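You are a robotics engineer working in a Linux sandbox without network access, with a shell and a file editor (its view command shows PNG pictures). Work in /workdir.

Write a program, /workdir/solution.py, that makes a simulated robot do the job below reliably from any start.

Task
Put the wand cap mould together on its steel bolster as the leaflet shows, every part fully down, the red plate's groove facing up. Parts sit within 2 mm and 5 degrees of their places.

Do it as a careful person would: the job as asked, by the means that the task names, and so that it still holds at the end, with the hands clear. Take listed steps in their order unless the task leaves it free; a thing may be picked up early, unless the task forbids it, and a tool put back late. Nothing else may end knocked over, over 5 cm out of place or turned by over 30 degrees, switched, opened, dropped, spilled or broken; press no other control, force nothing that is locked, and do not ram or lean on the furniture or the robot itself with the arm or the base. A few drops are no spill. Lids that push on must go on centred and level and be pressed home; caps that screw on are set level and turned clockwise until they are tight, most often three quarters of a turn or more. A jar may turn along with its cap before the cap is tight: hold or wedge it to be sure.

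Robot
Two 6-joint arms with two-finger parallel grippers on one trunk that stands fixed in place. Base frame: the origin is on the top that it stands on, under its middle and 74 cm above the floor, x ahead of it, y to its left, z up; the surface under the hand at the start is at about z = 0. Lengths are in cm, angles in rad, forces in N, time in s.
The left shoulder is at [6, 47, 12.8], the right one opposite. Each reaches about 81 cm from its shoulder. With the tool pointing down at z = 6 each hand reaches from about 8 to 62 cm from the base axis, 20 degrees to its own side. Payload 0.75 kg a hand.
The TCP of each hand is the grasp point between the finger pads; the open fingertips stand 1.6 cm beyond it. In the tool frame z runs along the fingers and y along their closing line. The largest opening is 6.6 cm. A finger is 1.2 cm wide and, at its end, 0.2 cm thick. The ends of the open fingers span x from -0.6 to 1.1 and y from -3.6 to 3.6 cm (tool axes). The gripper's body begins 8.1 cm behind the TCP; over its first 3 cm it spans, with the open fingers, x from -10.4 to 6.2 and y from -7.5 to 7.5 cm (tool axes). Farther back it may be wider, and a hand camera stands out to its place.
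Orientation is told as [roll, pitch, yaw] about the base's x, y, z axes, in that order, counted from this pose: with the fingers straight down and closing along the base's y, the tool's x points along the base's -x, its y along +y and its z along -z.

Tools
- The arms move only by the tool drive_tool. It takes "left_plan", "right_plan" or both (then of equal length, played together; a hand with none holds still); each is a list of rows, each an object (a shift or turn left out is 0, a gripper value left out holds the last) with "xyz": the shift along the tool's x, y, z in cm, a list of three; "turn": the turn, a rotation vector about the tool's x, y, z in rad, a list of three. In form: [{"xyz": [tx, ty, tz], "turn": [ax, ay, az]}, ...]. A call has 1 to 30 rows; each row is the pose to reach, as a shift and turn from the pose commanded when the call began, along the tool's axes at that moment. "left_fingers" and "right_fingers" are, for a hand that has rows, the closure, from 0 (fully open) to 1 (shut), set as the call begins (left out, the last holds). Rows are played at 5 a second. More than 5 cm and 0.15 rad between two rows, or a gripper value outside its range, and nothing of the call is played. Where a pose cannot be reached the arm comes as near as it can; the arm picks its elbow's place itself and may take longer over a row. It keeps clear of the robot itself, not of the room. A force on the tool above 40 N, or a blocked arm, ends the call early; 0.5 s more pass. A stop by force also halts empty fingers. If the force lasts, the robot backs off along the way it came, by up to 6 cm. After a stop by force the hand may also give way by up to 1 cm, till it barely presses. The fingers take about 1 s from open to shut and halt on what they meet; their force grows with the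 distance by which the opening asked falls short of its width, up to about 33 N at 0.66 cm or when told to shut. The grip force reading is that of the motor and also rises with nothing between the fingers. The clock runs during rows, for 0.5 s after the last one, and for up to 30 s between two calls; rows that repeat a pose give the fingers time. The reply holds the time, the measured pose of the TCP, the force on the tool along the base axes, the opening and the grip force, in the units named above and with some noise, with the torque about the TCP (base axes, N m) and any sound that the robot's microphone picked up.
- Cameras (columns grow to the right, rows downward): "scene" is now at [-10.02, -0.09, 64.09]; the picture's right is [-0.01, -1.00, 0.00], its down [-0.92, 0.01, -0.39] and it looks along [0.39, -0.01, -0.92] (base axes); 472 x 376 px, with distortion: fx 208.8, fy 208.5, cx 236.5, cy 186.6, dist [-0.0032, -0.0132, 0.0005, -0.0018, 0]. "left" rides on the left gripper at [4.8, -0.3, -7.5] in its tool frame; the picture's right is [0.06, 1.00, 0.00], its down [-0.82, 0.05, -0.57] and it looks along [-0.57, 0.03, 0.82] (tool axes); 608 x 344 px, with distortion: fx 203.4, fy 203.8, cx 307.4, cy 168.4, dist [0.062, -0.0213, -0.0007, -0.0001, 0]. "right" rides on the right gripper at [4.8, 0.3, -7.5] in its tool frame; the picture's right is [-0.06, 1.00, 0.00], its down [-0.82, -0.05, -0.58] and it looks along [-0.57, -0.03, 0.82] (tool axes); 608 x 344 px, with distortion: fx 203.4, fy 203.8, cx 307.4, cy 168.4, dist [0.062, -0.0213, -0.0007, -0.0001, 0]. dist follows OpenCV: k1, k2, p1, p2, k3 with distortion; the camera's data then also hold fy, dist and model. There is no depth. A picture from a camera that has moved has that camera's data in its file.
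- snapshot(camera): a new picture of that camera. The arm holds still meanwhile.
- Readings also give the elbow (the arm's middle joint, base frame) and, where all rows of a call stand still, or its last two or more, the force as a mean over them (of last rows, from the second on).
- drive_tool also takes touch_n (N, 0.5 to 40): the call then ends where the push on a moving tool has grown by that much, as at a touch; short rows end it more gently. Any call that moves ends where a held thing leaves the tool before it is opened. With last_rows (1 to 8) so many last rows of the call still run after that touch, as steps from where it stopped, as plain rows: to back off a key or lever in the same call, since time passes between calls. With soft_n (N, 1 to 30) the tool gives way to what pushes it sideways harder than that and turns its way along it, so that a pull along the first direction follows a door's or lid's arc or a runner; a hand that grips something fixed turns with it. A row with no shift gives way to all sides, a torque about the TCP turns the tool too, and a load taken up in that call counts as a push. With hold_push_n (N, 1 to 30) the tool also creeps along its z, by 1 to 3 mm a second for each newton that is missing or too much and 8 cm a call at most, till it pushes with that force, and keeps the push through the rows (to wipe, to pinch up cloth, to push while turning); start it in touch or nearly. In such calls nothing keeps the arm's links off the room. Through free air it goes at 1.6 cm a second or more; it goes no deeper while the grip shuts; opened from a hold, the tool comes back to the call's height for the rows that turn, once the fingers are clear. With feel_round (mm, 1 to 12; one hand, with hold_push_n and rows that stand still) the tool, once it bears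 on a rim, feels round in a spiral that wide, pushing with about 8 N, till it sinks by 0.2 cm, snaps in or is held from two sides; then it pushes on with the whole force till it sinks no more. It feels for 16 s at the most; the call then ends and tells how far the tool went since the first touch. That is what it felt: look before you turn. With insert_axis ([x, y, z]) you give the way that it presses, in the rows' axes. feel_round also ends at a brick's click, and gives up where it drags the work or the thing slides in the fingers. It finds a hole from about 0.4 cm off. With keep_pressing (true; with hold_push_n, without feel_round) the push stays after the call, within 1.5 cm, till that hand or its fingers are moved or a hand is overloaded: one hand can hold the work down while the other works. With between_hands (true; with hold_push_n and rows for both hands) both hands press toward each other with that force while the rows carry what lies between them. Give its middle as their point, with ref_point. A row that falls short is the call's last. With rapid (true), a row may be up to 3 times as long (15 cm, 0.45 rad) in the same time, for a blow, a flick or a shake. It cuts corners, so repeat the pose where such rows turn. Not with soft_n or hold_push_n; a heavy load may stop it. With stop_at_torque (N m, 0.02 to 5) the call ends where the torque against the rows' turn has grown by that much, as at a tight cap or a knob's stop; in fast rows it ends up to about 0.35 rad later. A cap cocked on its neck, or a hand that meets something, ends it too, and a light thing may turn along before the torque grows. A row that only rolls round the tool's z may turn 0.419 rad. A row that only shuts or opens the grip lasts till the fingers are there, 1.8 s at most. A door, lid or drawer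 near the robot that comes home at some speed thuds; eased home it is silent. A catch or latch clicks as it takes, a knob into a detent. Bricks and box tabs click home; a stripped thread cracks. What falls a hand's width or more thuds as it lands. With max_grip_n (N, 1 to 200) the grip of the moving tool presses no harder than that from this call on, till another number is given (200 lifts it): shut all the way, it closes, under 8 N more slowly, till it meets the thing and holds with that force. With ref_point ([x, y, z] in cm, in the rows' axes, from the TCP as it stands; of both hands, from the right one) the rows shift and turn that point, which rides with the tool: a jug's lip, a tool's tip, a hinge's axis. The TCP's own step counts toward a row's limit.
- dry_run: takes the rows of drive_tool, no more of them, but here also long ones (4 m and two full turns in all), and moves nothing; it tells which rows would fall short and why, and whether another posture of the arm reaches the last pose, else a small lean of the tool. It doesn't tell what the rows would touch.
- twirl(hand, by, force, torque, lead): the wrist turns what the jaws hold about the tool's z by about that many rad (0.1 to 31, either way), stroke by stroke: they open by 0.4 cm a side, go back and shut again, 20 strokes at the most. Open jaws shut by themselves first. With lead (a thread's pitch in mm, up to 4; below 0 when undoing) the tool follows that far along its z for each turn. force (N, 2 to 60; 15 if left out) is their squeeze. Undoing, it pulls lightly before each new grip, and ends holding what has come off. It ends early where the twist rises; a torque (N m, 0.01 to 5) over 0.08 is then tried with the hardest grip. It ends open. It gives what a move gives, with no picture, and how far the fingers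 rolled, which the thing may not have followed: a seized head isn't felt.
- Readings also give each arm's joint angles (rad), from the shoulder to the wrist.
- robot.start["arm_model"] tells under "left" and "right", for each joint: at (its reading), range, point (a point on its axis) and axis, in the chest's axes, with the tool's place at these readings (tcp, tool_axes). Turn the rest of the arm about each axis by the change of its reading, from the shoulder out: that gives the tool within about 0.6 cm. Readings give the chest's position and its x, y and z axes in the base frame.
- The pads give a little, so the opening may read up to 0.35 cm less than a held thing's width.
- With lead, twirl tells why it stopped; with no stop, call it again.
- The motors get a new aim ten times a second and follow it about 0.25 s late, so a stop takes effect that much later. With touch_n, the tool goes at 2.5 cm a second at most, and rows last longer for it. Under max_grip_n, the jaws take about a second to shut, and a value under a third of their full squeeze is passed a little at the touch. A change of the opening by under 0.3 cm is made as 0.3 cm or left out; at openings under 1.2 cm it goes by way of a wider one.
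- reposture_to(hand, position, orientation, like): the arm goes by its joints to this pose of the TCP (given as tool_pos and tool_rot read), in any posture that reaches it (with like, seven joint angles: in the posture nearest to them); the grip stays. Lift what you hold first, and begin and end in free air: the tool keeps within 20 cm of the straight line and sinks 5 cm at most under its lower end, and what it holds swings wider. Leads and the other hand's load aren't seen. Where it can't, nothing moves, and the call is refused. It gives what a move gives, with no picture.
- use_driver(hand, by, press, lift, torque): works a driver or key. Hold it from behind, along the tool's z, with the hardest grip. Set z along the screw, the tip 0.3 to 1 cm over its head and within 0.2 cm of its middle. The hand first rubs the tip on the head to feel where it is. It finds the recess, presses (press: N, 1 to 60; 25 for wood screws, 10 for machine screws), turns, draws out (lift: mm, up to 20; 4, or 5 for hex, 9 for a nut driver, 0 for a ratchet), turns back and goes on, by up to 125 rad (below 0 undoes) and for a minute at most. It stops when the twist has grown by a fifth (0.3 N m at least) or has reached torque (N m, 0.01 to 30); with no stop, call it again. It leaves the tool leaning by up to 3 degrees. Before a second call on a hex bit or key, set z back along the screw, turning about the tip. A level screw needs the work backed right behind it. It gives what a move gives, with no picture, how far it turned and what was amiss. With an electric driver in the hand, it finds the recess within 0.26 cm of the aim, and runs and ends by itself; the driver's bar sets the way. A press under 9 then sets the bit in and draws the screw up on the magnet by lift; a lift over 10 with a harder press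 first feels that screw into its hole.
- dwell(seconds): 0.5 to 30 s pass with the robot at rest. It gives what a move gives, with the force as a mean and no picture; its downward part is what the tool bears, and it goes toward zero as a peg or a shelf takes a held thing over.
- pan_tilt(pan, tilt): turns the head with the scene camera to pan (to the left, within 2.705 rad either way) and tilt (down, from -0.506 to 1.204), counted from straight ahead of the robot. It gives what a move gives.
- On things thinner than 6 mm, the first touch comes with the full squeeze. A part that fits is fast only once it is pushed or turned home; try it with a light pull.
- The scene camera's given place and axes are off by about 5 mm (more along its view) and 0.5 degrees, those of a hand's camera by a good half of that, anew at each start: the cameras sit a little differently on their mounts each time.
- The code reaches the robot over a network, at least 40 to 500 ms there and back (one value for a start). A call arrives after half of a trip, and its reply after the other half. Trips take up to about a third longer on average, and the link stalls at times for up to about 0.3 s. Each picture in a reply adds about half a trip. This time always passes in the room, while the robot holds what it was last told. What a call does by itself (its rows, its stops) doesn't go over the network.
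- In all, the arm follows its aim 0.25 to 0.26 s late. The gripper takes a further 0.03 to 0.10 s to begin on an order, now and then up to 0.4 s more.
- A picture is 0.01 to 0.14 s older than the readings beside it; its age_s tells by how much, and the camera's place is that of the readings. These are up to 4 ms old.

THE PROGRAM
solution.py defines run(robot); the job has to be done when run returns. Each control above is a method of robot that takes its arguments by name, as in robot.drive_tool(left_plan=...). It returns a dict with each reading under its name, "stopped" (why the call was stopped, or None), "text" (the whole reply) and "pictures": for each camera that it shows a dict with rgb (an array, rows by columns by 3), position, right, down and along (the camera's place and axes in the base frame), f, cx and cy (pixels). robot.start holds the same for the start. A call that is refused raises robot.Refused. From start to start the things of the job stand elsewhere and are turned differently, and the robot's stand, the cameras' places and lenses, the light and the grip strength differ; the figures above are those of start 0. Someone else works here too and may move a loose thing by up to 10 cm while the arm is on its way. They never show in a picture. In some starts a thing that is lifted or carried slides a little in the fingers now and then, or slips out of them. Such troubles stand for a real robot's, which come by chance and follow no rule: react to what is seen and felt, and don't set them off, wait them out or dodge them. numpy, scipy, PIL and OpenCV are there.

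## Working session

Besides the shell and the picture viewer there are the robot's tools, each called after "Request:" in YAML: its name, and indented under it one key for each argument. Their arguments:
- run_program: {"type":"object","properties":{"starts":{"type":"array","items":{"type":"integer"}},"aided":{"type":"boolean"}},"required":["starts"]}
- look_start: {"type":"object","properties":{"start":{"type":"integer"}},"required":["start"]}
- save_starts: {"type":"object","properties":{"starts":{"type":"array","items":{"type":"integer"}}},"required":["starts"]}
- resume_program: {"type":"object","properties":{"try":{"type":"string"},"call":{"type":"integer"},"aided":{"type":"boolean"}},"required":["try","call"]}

Start 0 reads:
time_s: 0.0
left_tool_pos: [36.1, 21.13, 21.77]
left_tool_rot: [0.009, 0.009, 0.0]
left_ft_force: [0.8, 0.2, 0.9]
left_wrist_torque: [-0.08, -0.04, 0.03]
left_gripper_width: 6.6
left_grasp_force: 0.1
left_joint angles: [0.71, 0.136, 0.0, 1.435, 0.0, 1.585, 0.709]
left_elbow: [13.5, 40.5, 41.7]
right_tool_pos: [33.07, -12.77, 21.71]
right_tool_rot: [-0.009, 0.009, 0.002]
right_ft_force: [0.1, -0.3, -0.6]
right_wrist_torque: [-0.01, 0.02, 0.01]
right_gripper_width: 6.6
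right_grasp_force: 0.1
right_joint angles: [0.901, 0.278, 0.0, 1.237, 0.002, 1.639, 0.899]
right_elbow: [14.7, -36.07, 39.99]
chest position: [-0.0, 0.0, 12.79]
chest axes: [[1.0, 0.0004, 0.0], [-0.0004, 1.0, 0.0], [0.0, 0.0, 1.0]]
head pan, tilt: [-0.014, 1.166]
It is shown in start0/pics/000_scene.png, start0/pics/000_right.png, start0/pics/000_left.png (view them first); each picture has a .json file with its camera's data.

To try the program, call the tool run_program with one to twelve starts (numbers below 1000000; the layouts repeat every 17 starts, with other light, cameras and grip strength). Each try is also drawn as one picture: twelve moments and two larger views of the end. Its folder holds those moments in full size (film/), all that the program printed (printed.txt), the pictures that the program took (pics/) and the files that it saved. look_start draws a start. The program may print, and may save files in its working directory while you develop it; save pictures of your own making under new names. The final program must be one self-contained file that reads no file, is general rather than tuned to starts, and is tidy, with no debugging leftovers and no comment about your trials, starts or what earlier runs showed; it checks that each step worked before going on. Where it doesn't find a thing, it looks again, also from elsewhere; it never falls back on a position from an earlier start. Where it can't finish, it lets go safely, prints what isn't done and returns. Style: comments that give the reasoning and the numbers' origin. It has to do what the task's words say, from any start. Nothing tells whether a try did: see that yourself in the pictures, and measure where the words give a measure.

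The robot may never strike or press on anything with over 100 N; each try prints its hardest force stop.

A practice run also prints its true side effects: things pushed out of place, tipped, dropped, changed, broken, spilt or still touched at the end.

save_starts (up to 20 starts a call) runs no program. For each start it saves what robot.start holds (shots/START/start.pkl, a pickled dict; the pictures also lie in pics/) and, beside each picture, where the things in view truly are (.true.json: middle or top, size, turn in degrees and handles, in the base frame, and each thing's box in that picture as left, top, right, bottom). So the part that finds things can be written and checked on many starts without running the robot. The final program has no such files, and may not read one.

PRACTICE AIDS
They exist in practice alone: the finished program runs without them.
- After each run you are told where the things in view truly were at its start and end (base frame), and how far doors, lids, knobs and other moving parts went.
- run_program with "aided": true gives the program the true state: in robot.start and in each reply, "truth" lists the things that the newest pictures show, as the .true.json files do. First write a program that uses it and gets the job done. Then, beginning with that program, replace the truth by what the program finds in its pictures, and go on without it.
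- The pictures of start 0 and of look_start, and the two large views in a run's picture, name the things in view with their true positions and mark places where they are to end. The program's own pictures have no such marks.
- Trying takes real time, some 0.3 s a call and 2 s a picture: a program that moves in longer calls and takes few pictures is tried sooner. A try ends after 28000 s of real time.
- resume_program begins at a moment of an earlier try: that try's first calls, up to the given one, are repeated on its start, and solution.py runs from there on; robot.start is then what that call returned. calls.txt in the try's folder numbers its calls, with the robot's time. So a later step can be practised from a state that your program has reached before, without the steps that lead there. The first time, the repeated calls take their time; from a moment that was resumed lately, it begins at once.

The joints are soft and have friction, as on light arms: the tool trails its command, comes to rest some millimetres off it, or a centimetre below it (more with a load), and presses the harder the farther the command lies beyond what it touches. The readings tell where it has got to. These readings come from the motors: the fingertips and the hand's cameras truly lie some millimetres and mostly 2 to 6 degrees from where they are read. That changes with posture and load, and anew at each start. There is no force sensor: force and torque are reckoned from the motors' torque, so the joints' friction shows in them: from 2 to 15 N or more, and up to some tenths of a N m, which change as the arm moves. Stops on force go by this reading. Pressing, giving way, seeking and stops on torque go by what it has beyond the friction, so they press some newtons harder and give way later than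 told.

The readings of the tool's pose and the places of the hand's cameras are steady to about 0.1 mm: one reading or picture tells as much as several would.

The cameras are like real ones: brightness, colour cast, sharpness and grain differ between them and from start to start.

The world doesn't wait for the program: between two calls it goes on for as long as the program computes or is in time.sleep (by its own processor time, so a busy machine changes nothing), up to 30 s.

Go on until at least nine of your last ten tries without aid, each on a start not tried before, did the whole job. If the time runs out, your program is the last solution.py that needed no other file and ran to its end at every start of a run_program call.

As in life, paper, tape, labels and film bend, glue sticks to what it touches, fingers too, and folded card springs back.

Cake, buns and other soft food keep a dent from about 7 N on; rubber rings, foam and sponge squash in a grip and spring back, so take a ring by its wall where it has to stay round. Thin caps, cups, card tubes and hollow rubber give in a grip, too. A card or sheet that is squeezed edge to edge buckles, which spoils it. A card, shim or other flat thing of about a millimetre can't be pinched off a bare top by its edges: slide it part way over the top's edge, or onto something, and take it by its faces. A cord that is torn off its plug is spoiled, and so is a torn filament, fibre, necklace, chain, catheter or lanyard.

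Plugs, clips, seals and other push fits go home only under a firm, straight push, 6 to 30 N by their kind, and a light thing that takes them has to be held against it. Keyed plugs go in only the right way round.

```bash
cd /workdir; ls -laR . | head -50; cat start0/pics/*.json; nproc; free -g; python3 --version
```

```text
.:
total 16
drwxr-xr-x  4 agent agent 4096 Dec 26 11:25 .
drwxr-xr-x 22 root  root  4096 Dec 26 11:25 ..
drwxr-xr-x  2 agent agent 4096 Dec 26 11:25 pics
drwxr-xr-x  3 agent agent 4096 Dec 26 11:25 start0

./pics:
total 8
drwxr-xr-x 2 agent agent 4096 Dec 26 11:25 .
drwxr-xr-x 4 agent agent 4096 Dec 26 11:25 ..

./start0:
total 12
drwxr-xr-x 3 agent agent 4096 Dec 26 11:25 .
drwxr-xr-x 4 agent agent 4096 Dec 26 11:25 ..
drwxr-xr-x 2 agent agent 4096 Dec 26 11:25 pics

./start0/pics:
total 876
drwxr-xr-x 2 agent agent   4096 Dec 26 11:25 .
drwxr-xr-x 3 agent agent   4096 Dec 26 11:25 ..
-rw-r--r-- 1 agent agent    273 Jan  1  1970 000_left.json
-rw-r--r-- 1 agent agent 322152 Jan  1  1970 000_left.png
-rw-r--r-- 1 agent agent    275 Jan  1  1970 000_right.json
-rw-r--r-- 1 agent agent 287282 Jan  1  1970 000_right.png
-rw-r--r-- 1 agent agent    277 Jan  1  1970 000_scene.json
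-rw-r--r-- 1 agent agent 258152 Jan  1  1970 000_scene.png
{"position": [31.44, 20.67, 29.28], "right": [-0.0597, 0.9982, 0.0105], "down": [0.8215, 0.0431, 0.5684], "along": [0.567, 0.0426, -0.8226], "f": 203.4, "cx": 307.4, "cy": 168.4, "fy": 203.8, "dist": [0.062, -0.0213, -0.0007, -0.0001, 0], "model": "radial", "age_s": 0.092}{"position": [28.4, -12.46, 29.35], "right": [0.0577, 0.9983, -0.0092], "down": [0.8213, -0.0422, 0.569], "along": [0.5676, -0.0404, -0.8223], "f": 203.4, "cx": 307.4, "cy": 168.4, "fy": 203.8, "dist": [0.062, -0.0213, -0.0007, -0.0001, 0], "model": "radial", "age_s": 0.082}{"position": [-10.02, -0.09, 64.09], "right": [-0.0143, -0.9999, 0.0], "down": [-0.9193, 0.0131, -0.3932], "along": [0.3932, -0.0056, -0.9194], "f": 208.8, "cx": 236.5, "cy": 186.6, "fy": 208.5, "dist": [-0.0032, -0.0132, 0.0005, -0.0018, 0], "model": "radial", "age_s": 0.096}2
               total        used        free      shared  buff/cache   available
Mem:               3           0           3           0           0           3
Swap:              0           0           0
Python 3.13.15
```

View /workdir/start0/pics/000_scene.png

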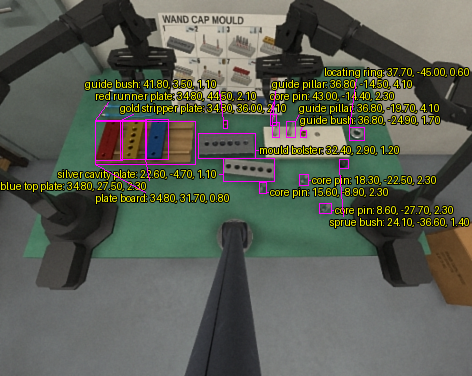

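View /workdir/start0/pics/000_right.png

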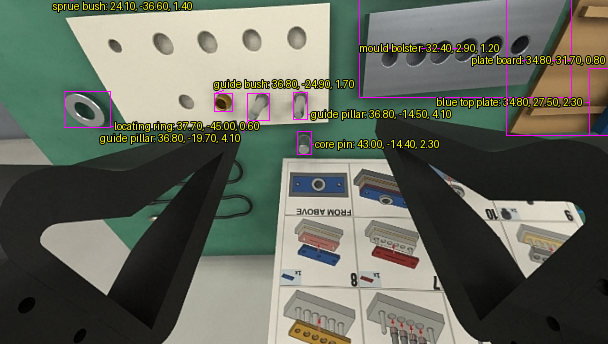

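View /workdir/start0/pics/000_left.png

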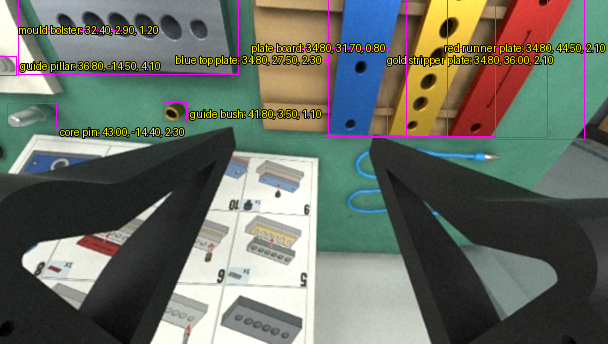

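Request:
save_starts:
  starts: [0,1,2,3,4,5,6,7,8,9,10,11,12,13,14,15,16]

```text
shots/0: start.pkl, pics/000_scene.true.json, pics/000_right.true.json, pics/000_left.true.json
shots/1: start.pkl, pics/000_scene.true.json, pics/000_right.true.json, pics/000_left.true.json
shots/2: start.pkl, pics/000_scene.true.json, pics/000_right.true.json, pics/000_left.true.json
shots/3: start.pkl, pics/000_scene.true.json, pics/000_right.true.json, pics/000_left.true.json
shots/4: start.pkl, pics/000_scene.true.json, pics/000_right.true.json, pics/000_left.true.json
shots/5: start.pkl, pics/000_scene.true.json, pics/000_right.true.json, pics/000_left.true.json
shots/6: start.pkl, pics/000_scene.true.json, pics/000_right.true.json, pics/000_left.true.json
shots/7: start.pkl, pics/000_scene.true.json, pics/000_right.true.json, pics/000_left.true.json
shots/8: start.pkl, pics/000_scene.true.json, pics/000_right.true.json, pics/000_left.true.json
shots/9: start.pkl, pics/000_scene.true.json, pics/000_right.true.json, pics/000_left.true.json
shots/10: start.pkl, pics/000_scene.true.json, pics/000_right.true.json, pics/000_left.true.json
shots/11: start.pkl, pics/000_scene.true.json, pics/000_right.true.json, pics/000_left.true.json
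shots/12: start.pkl, pics/000_scene.true.json, pics/000_right.true.json, pics/000_left.true.json
shots/13: start.pkl, pics/000_scene.true.json, pics/000_right.true.json, pics/000_left.true.json
shots/14: start.pkl, pics/000_scene.true.json, pics/000_right.true.json, pics/000_left.true.json
shots/15: start.pkl, pics/000_scene.true.json, pics/000_right.true.json, pics/000_left.true.json
shots/16: start.pkl, pics/000_scene.true.json, pics/000_right.true.json, pics/000_left.true.json
```

Request:
look_start:
  start: 1

```text
time_s: 0.0
left_tool_pos: [36.92, 19.7, 21.82]
left_tool_rot: [0.007, 0.007, -0.002]
left_ft_force: [0.4, -0.3, 0.0]
left_wrist_torque: [0.03, 0.03, -0.02]
left_gripper_width: 6.6
left_grasp_force: 0.0
left_joint angles: [0.724, 0.188, 0.0, 1.361, 0.0, 1.602, 0.721]
left_elbow: [14.58, 39.39, 41.19]
right_tool_pos: [31.86, -15.54, 23.78]
right_tool_rot: [-0.011, 0.005, 0.0]
right_ft_force: [-0.8, 0.0, -0.3]
right_wrist_torque: [0.04, 0.0, -0.02]
right_gripper_width: 6.6
right_grasp_force: 0.1
right_joint angles: [0.883, 0.173, 0.0, 1.318, -0.002, 1.663, 0.883]
right_elbow: [13.01, -38.51, 41.29]
chest position: [-0.01, 0.01, 12.82]
chest axes: [[1.0, 0.0, 0.0], [0.0, 1.0, 0.0], [0.0, 0.0, 1.0]]
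head pan, tilt: [0.021, 1.079]
pictures: runs/002_start1/pics/000_scene.png, runs/002_start1/pics/000_right.png, runs/002_start1/pics/000_left.png
```

```bash
cd /workdir; ls shots/0/pics; cat shots/0/pics/000_scene.true.json; echo; python3 -c "
import pickle
d=pickle.load(open('shots/0/start.pkl','rb'))
for k,v in d.items():
    if k=='pictures':
        for c,p in v.items(): print(c,{a:(b if a!='rgb' else b.shape) for a,b in p.items()})
    else: print(k,v)
"; pip list 2>/dev/null
```

```text
000_left.json
000_left.png
000_left.true.json
000_right.json
000_right.png
000_right.true.json
000_scene.json
000_scene.png
000_scene.true.json
{"time_s": 0.0, "things": [{"name": "mould bolster", "centre": [32.4, 2.9, 1.2], "size": [19.0, 8.4, 2.4], "yaw": -89.0, "tilt": 0, "foot_top_z": [0.0, 2.4], "box": [198, 133, 255, 158]}, {"name": "gold stripper plate", "centre": [34.8, 36.0, 2.1], "size": [16.6, 5.4, 1.0], "yaw": 0.0, "tilt": 0, "foot_top_z": [1.6, 2.6], "box": [120, 120, 146, 159]}, {"name": "silver cavity plate", "centre": [22.6, -4.7, 1.1], "size": [16.6, 5.4, 2.2], "yaw": -97.0, "tilt": 0, "foot_top_z": [0.0, 2.2], "box": [223, 158, 274, 181]}, {"name": "red runner plate", "centre": [34.8, 44.5, 2.1], "size": [16.6, 5.4, 1.0], "yaw": 0.0, "tilt": 0, "foot_top_z": [1.6, 2.6], "box": [95, 120, 122, 160]}, {"name": "blue top plate", "centre": [34.8, 27.5, 2.3], "size": [16.6, 5.4, 1.4], "yaw": 0.0, "tilt": 0, "foot_top_z": [1.6, 3.0], "box": [145, 119, 168, 159]}, {"name": "core pin", "centre": [15.6, -8.9, 2.3], "size": [2.0, 2.0, 4.5], "yaw": -10.0, "tilt": 0, "foot_top_z": [0.0, 4.5], "box": [259, 182, 266, 193]}, {"name": "core pin", "centre": [43.0, -14.4, 2.3], "size": [2.0, 2.0, 4.5], "yaw": 23.0, "tilt": 0, "foot_top_z": [0.0, 4.5], "box": [270, 114, 276, 125]},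 {"name": "core pin", "centre": [8.6, -27.7, 2.3], "size": [2.0, 2.0, 4.5], "yaw": -112.0, "tilt": 0, "foot_top_z": [0.0, 4.5], "box": [319, 203, 331, 213]}, {"name": "core pin", "centre": [18.3, -22.5, 2.3], "size": [2.0, 2.0, 4.5], "yaw": -127.0, "tilt": 0, "foot_top_z": [0.0, 4.5], "box": [299, 174, 308, 185]}, {"name": "guide pillar", "centre": [36.8, -14.5, 4.1], "size": [1.6, 1.6, 7.0], "yaw": -90.0, "tilt": 0, "foot_top_z": [0.6, 7.6], "box": [272, 122, 279, 137]}, {"name": "guide bush", "centre": [36.8, -24.9, 1.7], "size": [1.7, 1.7, 2.2], "yaw": -90.0, "tilt": 0, "foot_top_z": [0.6, 2.8], "box": [300, 130, 306, 137]}, {"name": "guide pillar", "centre": [36.8, -19.7, 4.1], "size": [1.6, 1.6, 7.0], "yaw": -90.0, "tilt": 0, "foot_top_z": [0.6, 7.6], "box": [286, 121, 295, 137]}, {"name": "guide bush", "centre": [41.8, 3.5, 1.1], "size": [1.7, 1.7, 2.2], "yaw": 3.0, "tilt": 0, "foot_top_z": [0.0, 2.2], "box": [223, 120, 227, 128]}, {"name": "sprue bush", "centre": [24.1, -36.6, 1.4], "size": [2.4, 2.4, 2.8], "yaw": -138.0, "tilt": 0, "foot_top_z": [0.0, 2.8], "box": [339, 159, 348, 168]}, {"name": "locating ring", "centre": [37.7, -45.0, 0.6], "size": [4.6, 4.6, 1.1], "yaw": -167.0, "tilt": 0, "foot_top_z": [0.0, 1.1], "box": [349, 127, 364, 140]}, {"name": "plate board", "centre": [34.8, 31.7, 0.8], "size": [33.0, 18.0, 1.6], "yaw": -90.0, "tilt": 0, "foot_top_z": [0.0, 1.6], "box": [95, 121, 195, 164]}]}
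stopped None
text time_s: 0.0
left_tool_pos: [36.1, 21.13, 21.77]
left_tool_rot: [0.009, 0.009, 0.0]
left_ft_force: [0.8, 0.2, 0.9]
left_wrist_torque: [-0.08, -0.04, 0.03]
left_gripper_width: 6.6
left_grasp_force: 0.1
left_joint angles: [0.71, 0.136, 0.0, 1.435, 0.0, 1.585, 0.709]
left_elbow: [13.5, 40.5, 41.7]
right_tool_pos: [33.07, -12.77, 21.71]
right_tool_rot: [-0.009, 0.009, 0.002]
right_ft_force: [0.1, -0.3, -0.6]
right_wrist_torque: [-0.01, 0.02, 0.01]
right_gripper_width: 6.6
right_grasp_force: 0.1
right_joint angles: [0.901, 0.278, 0.0, 1.237, 0.002, 1.639, 0.899]
right_elbow: [14.7, -36.07, 39.99]
chest position: [-0.0, 0.0, 12.79]
chest axes: [[1.0, 0.0004, 0.0], [-0.0004, 1.0, 0.0], [0.0, 0.0, 1.0]]
head pan, tilt: [-0.014, 1.166]
time_s 0.0
left_tool_pos [36.1, 21.13, 21.77]
left_tool_rot [0.009, 0.009, 0.0]
left_ft_force [0.8, 0.2, 0.9]
left_wrist_torque [-0.08, -0.04, 0.03]
left_gripper_width 6.6
left_grasp_force 0.1
left_joint angles [0.71, 0.136, 0.0, 1.435, 0.0, 1.585, 0.709]
left_elbow [13.5, 40.5, 41.7]
right_tool_pos [33.07, -12.77, 21.71]
right_tool_rot [-0.009, 0.009, 0.002]
right_ft_force [0.1, -0.3, -0.6]
right_wrist_torque [-0.01, 0.02, 0.01]
right_gripper_width 6.6
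right_grasp_force 0.1
right_joint angles [0.901, 0.278, 0.0, 1.237, 0.002, 1.639, 0.899]
right_elbow [14.7, -36.07, 39.99]
chest position [-0.0, 0.0, 12.79]
chest axes [[1.0, 0.0004, 0.0], [-0.0004, 1.0, 0.0], [0.0, 0.0, 1.0]]
head pan, tilt [-0.014, 1.166]
scene {'position': array([-10.02,  -0.09,  64.09]), 'right': array([-0.0143, -0.9999,  0.    ]), 'down': array([-0.9193,  0.0131, -0.3932]), 'along': array([ 0.3932, -0.0056, -0.9194]), 'f': 208.8, 'cx': 236.5, 'cy': 186.6, 'fy': 208.5, 'dist': array([-0.0032, -0.0132,  0.0005, -0.0018,  0.    ]), 'model': 'radial', 'age_s': 0.096, 'rgb': (376, 472, 3)}
right {'position': array([ 28.4 , -12.46,  29.35]), 'right': array([ 0.0577,  0.9983, -0.0092]), 'down': array([ 0.8213, -0.0422,  0.569 ]), 'along': array([ 0.5676, -0.0404, -0.8223]), 'f': 203.4, 'cx': 307.4, 'cy': 168.4, 'fy': 203.8, 'dist': array([ 0.062 , -0.0213, -0.0007, -0.0001,  0.    ]), 'model': 'radial', 'age_s': 0.082, 'rgb': (344, 608, 3)}
left {'position': array([31.44, 20.67, 29.28]), 'right': array([-0.0597,  0.9982,  0.0105]), 'down': array([0.8215, 0.0431, 0.5684]), 'along': array([ 0.567 ,  0.0426, -0.8226]), 'f': 203.4, 'cx': 307.4, 'cy': 168.4, 'fy': 203.8, 'dist': array([ 0.062 , -0.0213, -0.0007, -0.0001,  0.    ]), 'model': 'radial', 'age_s': 0.092, 'rgb': (344, 608, 3)}
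arm_model {'left': {'at': [0.71035, 0.13596, 0.0, 1.43396, -0.00052, 1.58493, 0.7093], 'range': [[-3.05433, 3.05433], [-1.81514, 1.22173], [0.0, 0.0], [0.03491, 3.10669], [-3.05433, 3.05433], [-1.8326, 2.19911], [-3.05433, 3.05433]], 'point': [[6.0, 47.0, -4.8], [6.0, 47.0, 0.0], [6.0, 47.0, 0.0], [13.56, 40.5, 28.92], [28.72, 27.46, 28.93], [36.3, 20.94, 28.94], [36.2, 21.03, 18.47]], 'axis': [[0.0, 0.0, -1.0], [0.6521, 0.7581, 0.0], [0.0, 0.0, 0.0], [0.6521, 0.7581, 0.0], [-0.7581, 0.6521, -0.0008], [0.6521, 0.7581, 0.0005], [0.0098, -0.0091, 0.9999]], 'slides': [False, False, False, False, False, False, False], 'tcp': [36.11, 21.12, 8.97], 'tool_axes': [[-1.0, 0.0001, 0.009], [0.0002, 1.0, 0.0091], [-0.009, 0.0091, -0.9999]]}, 'right': {'at': [0.90129, 0.27716, 0.0, 1.23814, 0.00122, 1.63939, 0.89884], 'range': [[-3.05433, 3.05433], [-1.81514, 1.22173], [0.0, 0.0], [0.03491, 3.10669], [-3.05433, 3.05433], [-1.8326, 2.19911], [-3.05433, 3.05433]], 'point': [[6.0, -47.0, -4.8], [6.0, -47.0, 0.0], [6.0, -47.0, 0.0], [14.65, -36.07, 27.23], [27.04, -20.41, 28.34], [33.24, -12.59, 28.9], [33.14, -12.69, 18.42]], 'axis': [[0.0, 0.0, 1.0], [-0.7841, 0.6206, 0.0], [0.0, 0.0, 0.0], [-0.7841, 0.6206, 0.0], [0.6196, 0.7829, 0.0555], [-0.7842, 0.6205, 0.0011], [-0.009, -0.0095, -0.9999]], 'slides': [False, False, False, False, False, False, False], 'tcp': [33.06, -12.78, 8.92], 'tool_axes': [[-1.0, -0.0017, 0.0082], [-0.0018, 1.0, -0.0095], [-0.0082, -0.0095, -0.9999]]}}
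```

View /workdir/runs/002_start1/pics/000_scene.png

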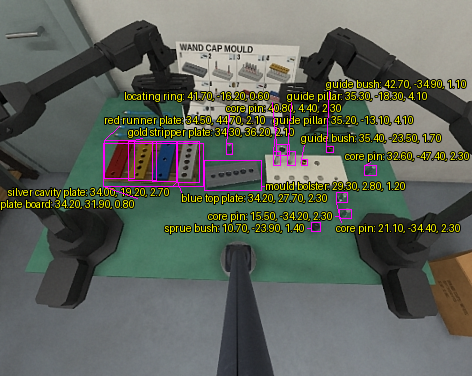

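```bash
cd /workdir; mkdir -p dev view; python3 -c "
import cv2,json,numpy as np
for s in range(17):
    d=json.load(open(f'shots/{s}/pics/000_scene.true.json'))
    print('--',s)
    for t in d['things']: print('  ',t['name'],t['centre'],t['size'],t['yaw'],t['tilt'],t['foot_top_z'], {k:v for k,v in t.items() if k not in ('name','centre','size','yaw','tilt','foot_top_z','box')} or '')
" | cut -c1-120 | awk 'NR<=70'
python3 -c "
import cv2,numpy as np
ims=[cv2.resize(cv2.imread(f'shots/{s}/pics/000_scene.png')[0:280],None,fx=1.4,fy=1.4,interpolation=cv2.INTER_CUBIC) for s in range(9)]
cv2.imwrite('view/a.png',np.vstack([np.hstack(ims[i*3:i*3+3]) for i in range(3)]))
ims=[cv2.resize(cv2.imread(f'shots/{s}/pics/000_scene.png')[0:280],None,fx=1.4,fy=1.4,interpolation=cv2.INTER_CUBIC) for s in list(range(9,17))+[0]]
cv2.imwrite('view/b.png',np.vstack([np.hstack(ims[i*3:i*3+3]) for i in range(3)]))
"
```

```text
-- 0
   mould bolster [32.4, 2.9, 1.2] [19.0, 8.4, 2.4] -89.0 0 [0.0, 2.4] 
   gold stripper plate [34.8, 36.0, 2.1] [16.6, 5.4, 1.0] 0.0 0 [1.6, 2.6] 
   silver cavity plate [22.6, -4.7, 1.1] [16.6, 5.4, 2.2] -97.0 0 [0.0, 2.2] 
   red runner plate [34.8, 44.5, 2.1] [16.6, 5.4, 1.0] 0.0 0 [1.6, 2.6] 
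   blue top plate [34.8, 27.5, 2.3] [16.6, 5.4, 1.4] 0.0 0 [1.6, 3.0] 
   core pin [15.6, -8.9, 2.3] [2.0, 2.0, 4.5] -10.0 0 [0.0, 4.5] 
   core pin [43.0, -14.4, 2.3] [2.0, 2.0, 4.5] 23.0 0 [0.0, 4.5] 
   core pin [8.6, -27.7, 2.3] [2.0, 2.0, 4.5] -112.0 0 [0.0, 4.5] 
   core pin [18.3, -22.5, 2.3] [2.0, 2.0, 4.5] -127.0 0 [0.0, 4.5] 
   guide pillar [36.8, -14.5, 4.1] [1.6, 1.6, 7.0] -90.0 0 [0.6, 7.6] 
   guide bush [36.8, -24.9, 1.7] [1.7, 1.7, 2.2] -90.0 0 [0.6, 2.8] 
   guide pillar [36.8, -19.7, 4.1] [1.6, 1.6, 7.0] -90.0 0 [0.6, 7.6] 
   guide bush [41.8, 3.5, 1.1] [1.7, 1.7, 2.2] 3.0 0 [0.0, 2.2] 
   sprue bush [24.1, -36.6, 1.4] [2.4, 2.4, 2.8] -138.0 0 [0.0, 2.8] 
   locating ring [37.7, -45.0, 0.6] [4.6, 4.6, 1.1] -167.0 0 [0.0, 1.1] 
   plate board [34.8, 31.7, 0.8] [33.0, 18.0, 1.6] -90.0 0 [0.0, 1.6] 
-- 1
   mould bolster [29.3, 2.8, 1.2] [19.0, 8.4, 2.4] -78.0 0 [0.0, 2.4] 
   gold stripper plate [34.3, 36.2, 2.1] [16.6, 5.4, 1.0] -1.0 0 [1.6, 2.6] 
   silver cavity plate [34.0, 19.2, 2.7] [16.6, 5.4, 2.2] -1.0 0 [1.6, 3.8] 
   red runner plate [34.5, 44.7, 2.1] [16.6, 5.4, 1.0] -1.0 0 [1.6, 2.6] 
   blue top plate [34.2, 27.7, 2.3] [16.6, 5.4, 1.4] -1.0 0 [1.6, 3.0] 
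   core pin [32.6, -47.4, 2.3] [2.0, 2.0, 4.5] 16.0 0 [0.0, 4.5] 
   core pin [40.8, 4.4, 2.3] [2.0, 2.0, 4.5] 48.0 0 [0.0, 4.5] 
   core pin [15.5, -34.2, 2.3] [2.0, 2.0, 4.5] -44.0 0 [0.0, 4.5] 
   core pin [21.1, -34.4, 2.3] [2.0, 2.0, 4.5] -180.0 0 [0.0, 4.5] 
   guide pillar [35.2, -13.1, 4.1] [1.6, 1.6, 7.0] -89.0 0 [0.6, 7.6] 
   guide bush [35.4, -23.5, 1.7] [1.7, 1.7, 2.2] -89.0 0 [0.6, 2.8] 
   guide pillar [35.3, -18.3, 4.1] [1.6, 1.6, 7.0] -89.0 0 [0.6, 7.6] 
   guide bush [42.7, -34.9, 1.1] [1.7, 1.7, 2.2] -5.0 0 [0.0, 2.2] 
   sprue bush [10.7, -23.9, 1.4] [2.4, 2.4, 2.8] -153.0 0 [0.0, 2.8] 
   locating ring [41.7, -16.2, 0.6] [4.6, 4.6, 1.1] -59.0 0 [0.0, 1.1] 
   plate board [34.2, 31.9, 0.8] [33.0, 18.0, 1.6] -91.0 0 [0.0, 1.6] 
-- 2
   mould bolster [29.2, 1.1, 1.2] [19.0, 8.4, 2.4] -87.0 0 [0.0, 2.4] 
   gold stripper plate [33.3, 36.1, 2.1] [16.6, 5.4, 1.0] -5.0 0 [1.6, 2.6] 
   silver cavity plate [31.9, 19.2, 2.7] [16.6, 5.4, 2.2] -5.0 0 [1.6, 3.8] 
   red runner plate [34.0, 44.6, 2.1] [16.6, 5.4, 1.0] -5.0 0 [1.6, 2.6] 
   blue top plate [32.6, 27.7, 2.3] [16.6, 5.4, 1.4] -5.0 0 [1.6, 3.0] 
   core pin [23.8, -44.1, 2.3] [2.0, 2.0, 4.5] -151.0 0 [0.0, 4.5] 
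   core pin [43.0, -25.9, 2.3] [2.0, 2.0, 4.5] 47.0 0 [0.0, 4.5] 
   core pin [21.9, -24.0, 2.3] [2.0, 2.0, 4.5] 101.0 0 [0.0, 4.5] 
   core pin [14.0, -23.3, 2.3] [2.0, 2.0, 4.5] -28.0 0 [0.0, 4.5] 
   guide pillar [36.8, -14.5, 4.1] [1.6, 1.6, 7.0] -90.0 0 [0.6, 7.6] 
   guide bush [36.8, -24.9, 1.7] [1.7, 1.7, 2.2] -90.0 0 [0.6, 2.8] 
   guide pillar [36.8, -19.7, 4.1] [1.6, 1.6, 7.0] -90.0 0 [0.6, 7.6] 
   guide bush [39.8, 0.8, 1.1] [1.7, 1.7, 2.2] -119.0 0 [0.0, 2.2] 
   sprue bush [24.5, -35.6, 1.4] [2.4, 2.4, 2.8] -176.0 0 [0.0, 2.8] 
   locating ring [42.8, -35.0, 0.6] [4.6, 4.6, 1.1] -80.0 0 [0.0, 1.1] 
   core rack [33.8, -25.3, 0.7] [29.0, 13.0, 1.4] -90.0 0 [0.0, 1.4] 
-- 3
   mould bolster [31.1, 2.5, 1.2] [19.0, 8.4, 2.4] -114.0 0 [0.0, 2.4] 
   gold stripper plate [33.9, 36.1, 2.1] [16.6, 5.4, 1.0] -3.0 0 [1.6, 2.6] 
   silver cavity plate [33.0, 19.1, 2.7] [16.6, 5.4, 2.2] -3.0 0 [1.6, 3.8] 
   red runner plate [34.3, 44.6, 2.1] [16.6, 5.4, 1.0] -3.0 0 [1.6, 2.6] 
   blue top plate [33.4, 27.6, 2.3] [16.6, 5.4, 1.4] -3.0 0 [1.6, 3.0] 
   core pin [44.2, -38.1, 2.3] [2.0, 2.0, 4.5] 23.0 0 [0.0, 4.5] 
   core pin [54.2, -22.8, 2.3] [2.0, 2.0, 4.5] 13.0 0 [0.0, 4.5] 
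   core pin [16.8, -33.6, 2.3] [2.0, 2.0, 4.5] -94.0 0 [0.0, 4.5] 
   core pin [21.4, -23.5, 2.3] [2.0, 2.0, 4.5] -18.0 0 [0.0, 4.5] 
   guide pillar [36.8, -14.5, 4.1] [1.6, 1.6, 7.0] -90.0 0 [0.6, 7.6] 
   guide bush [36.8, -24.9, 1.7] [1.7, 1.7, 2.2] -90.0 0 [0.6, 2.8] 
   guide pillar [36.8, -19.7, 4.1] [1.6, 1.6, 7.0] -90.0 0 [0.6, 7.6] 
   guide bush [44.6, -23.4, 1.1] [1.7, 1.7, 2.2] 92.0 0 [0.0, 2.2] 
   sprue bush [11.0, -28.6, 1.4] [2.4, 2.4, 2.8] 8.0 0 [0.0, 2.8] 
   locating ring [38.6, -45.9, 0.6] [4.6, 4.6, 1.1] 119.0 0 [0.0, 1.1] 
   core rack [33.8, -25.3, 0.7] [29.0, 13.0, 1.4] -90.0 0 [0.0, 1.4] 
-- 4
   mould bolster [26.8, -2.7, 1.2] [19.0, 8.4, 2.4] -90.0 0 [0.0, 2.4] 
```

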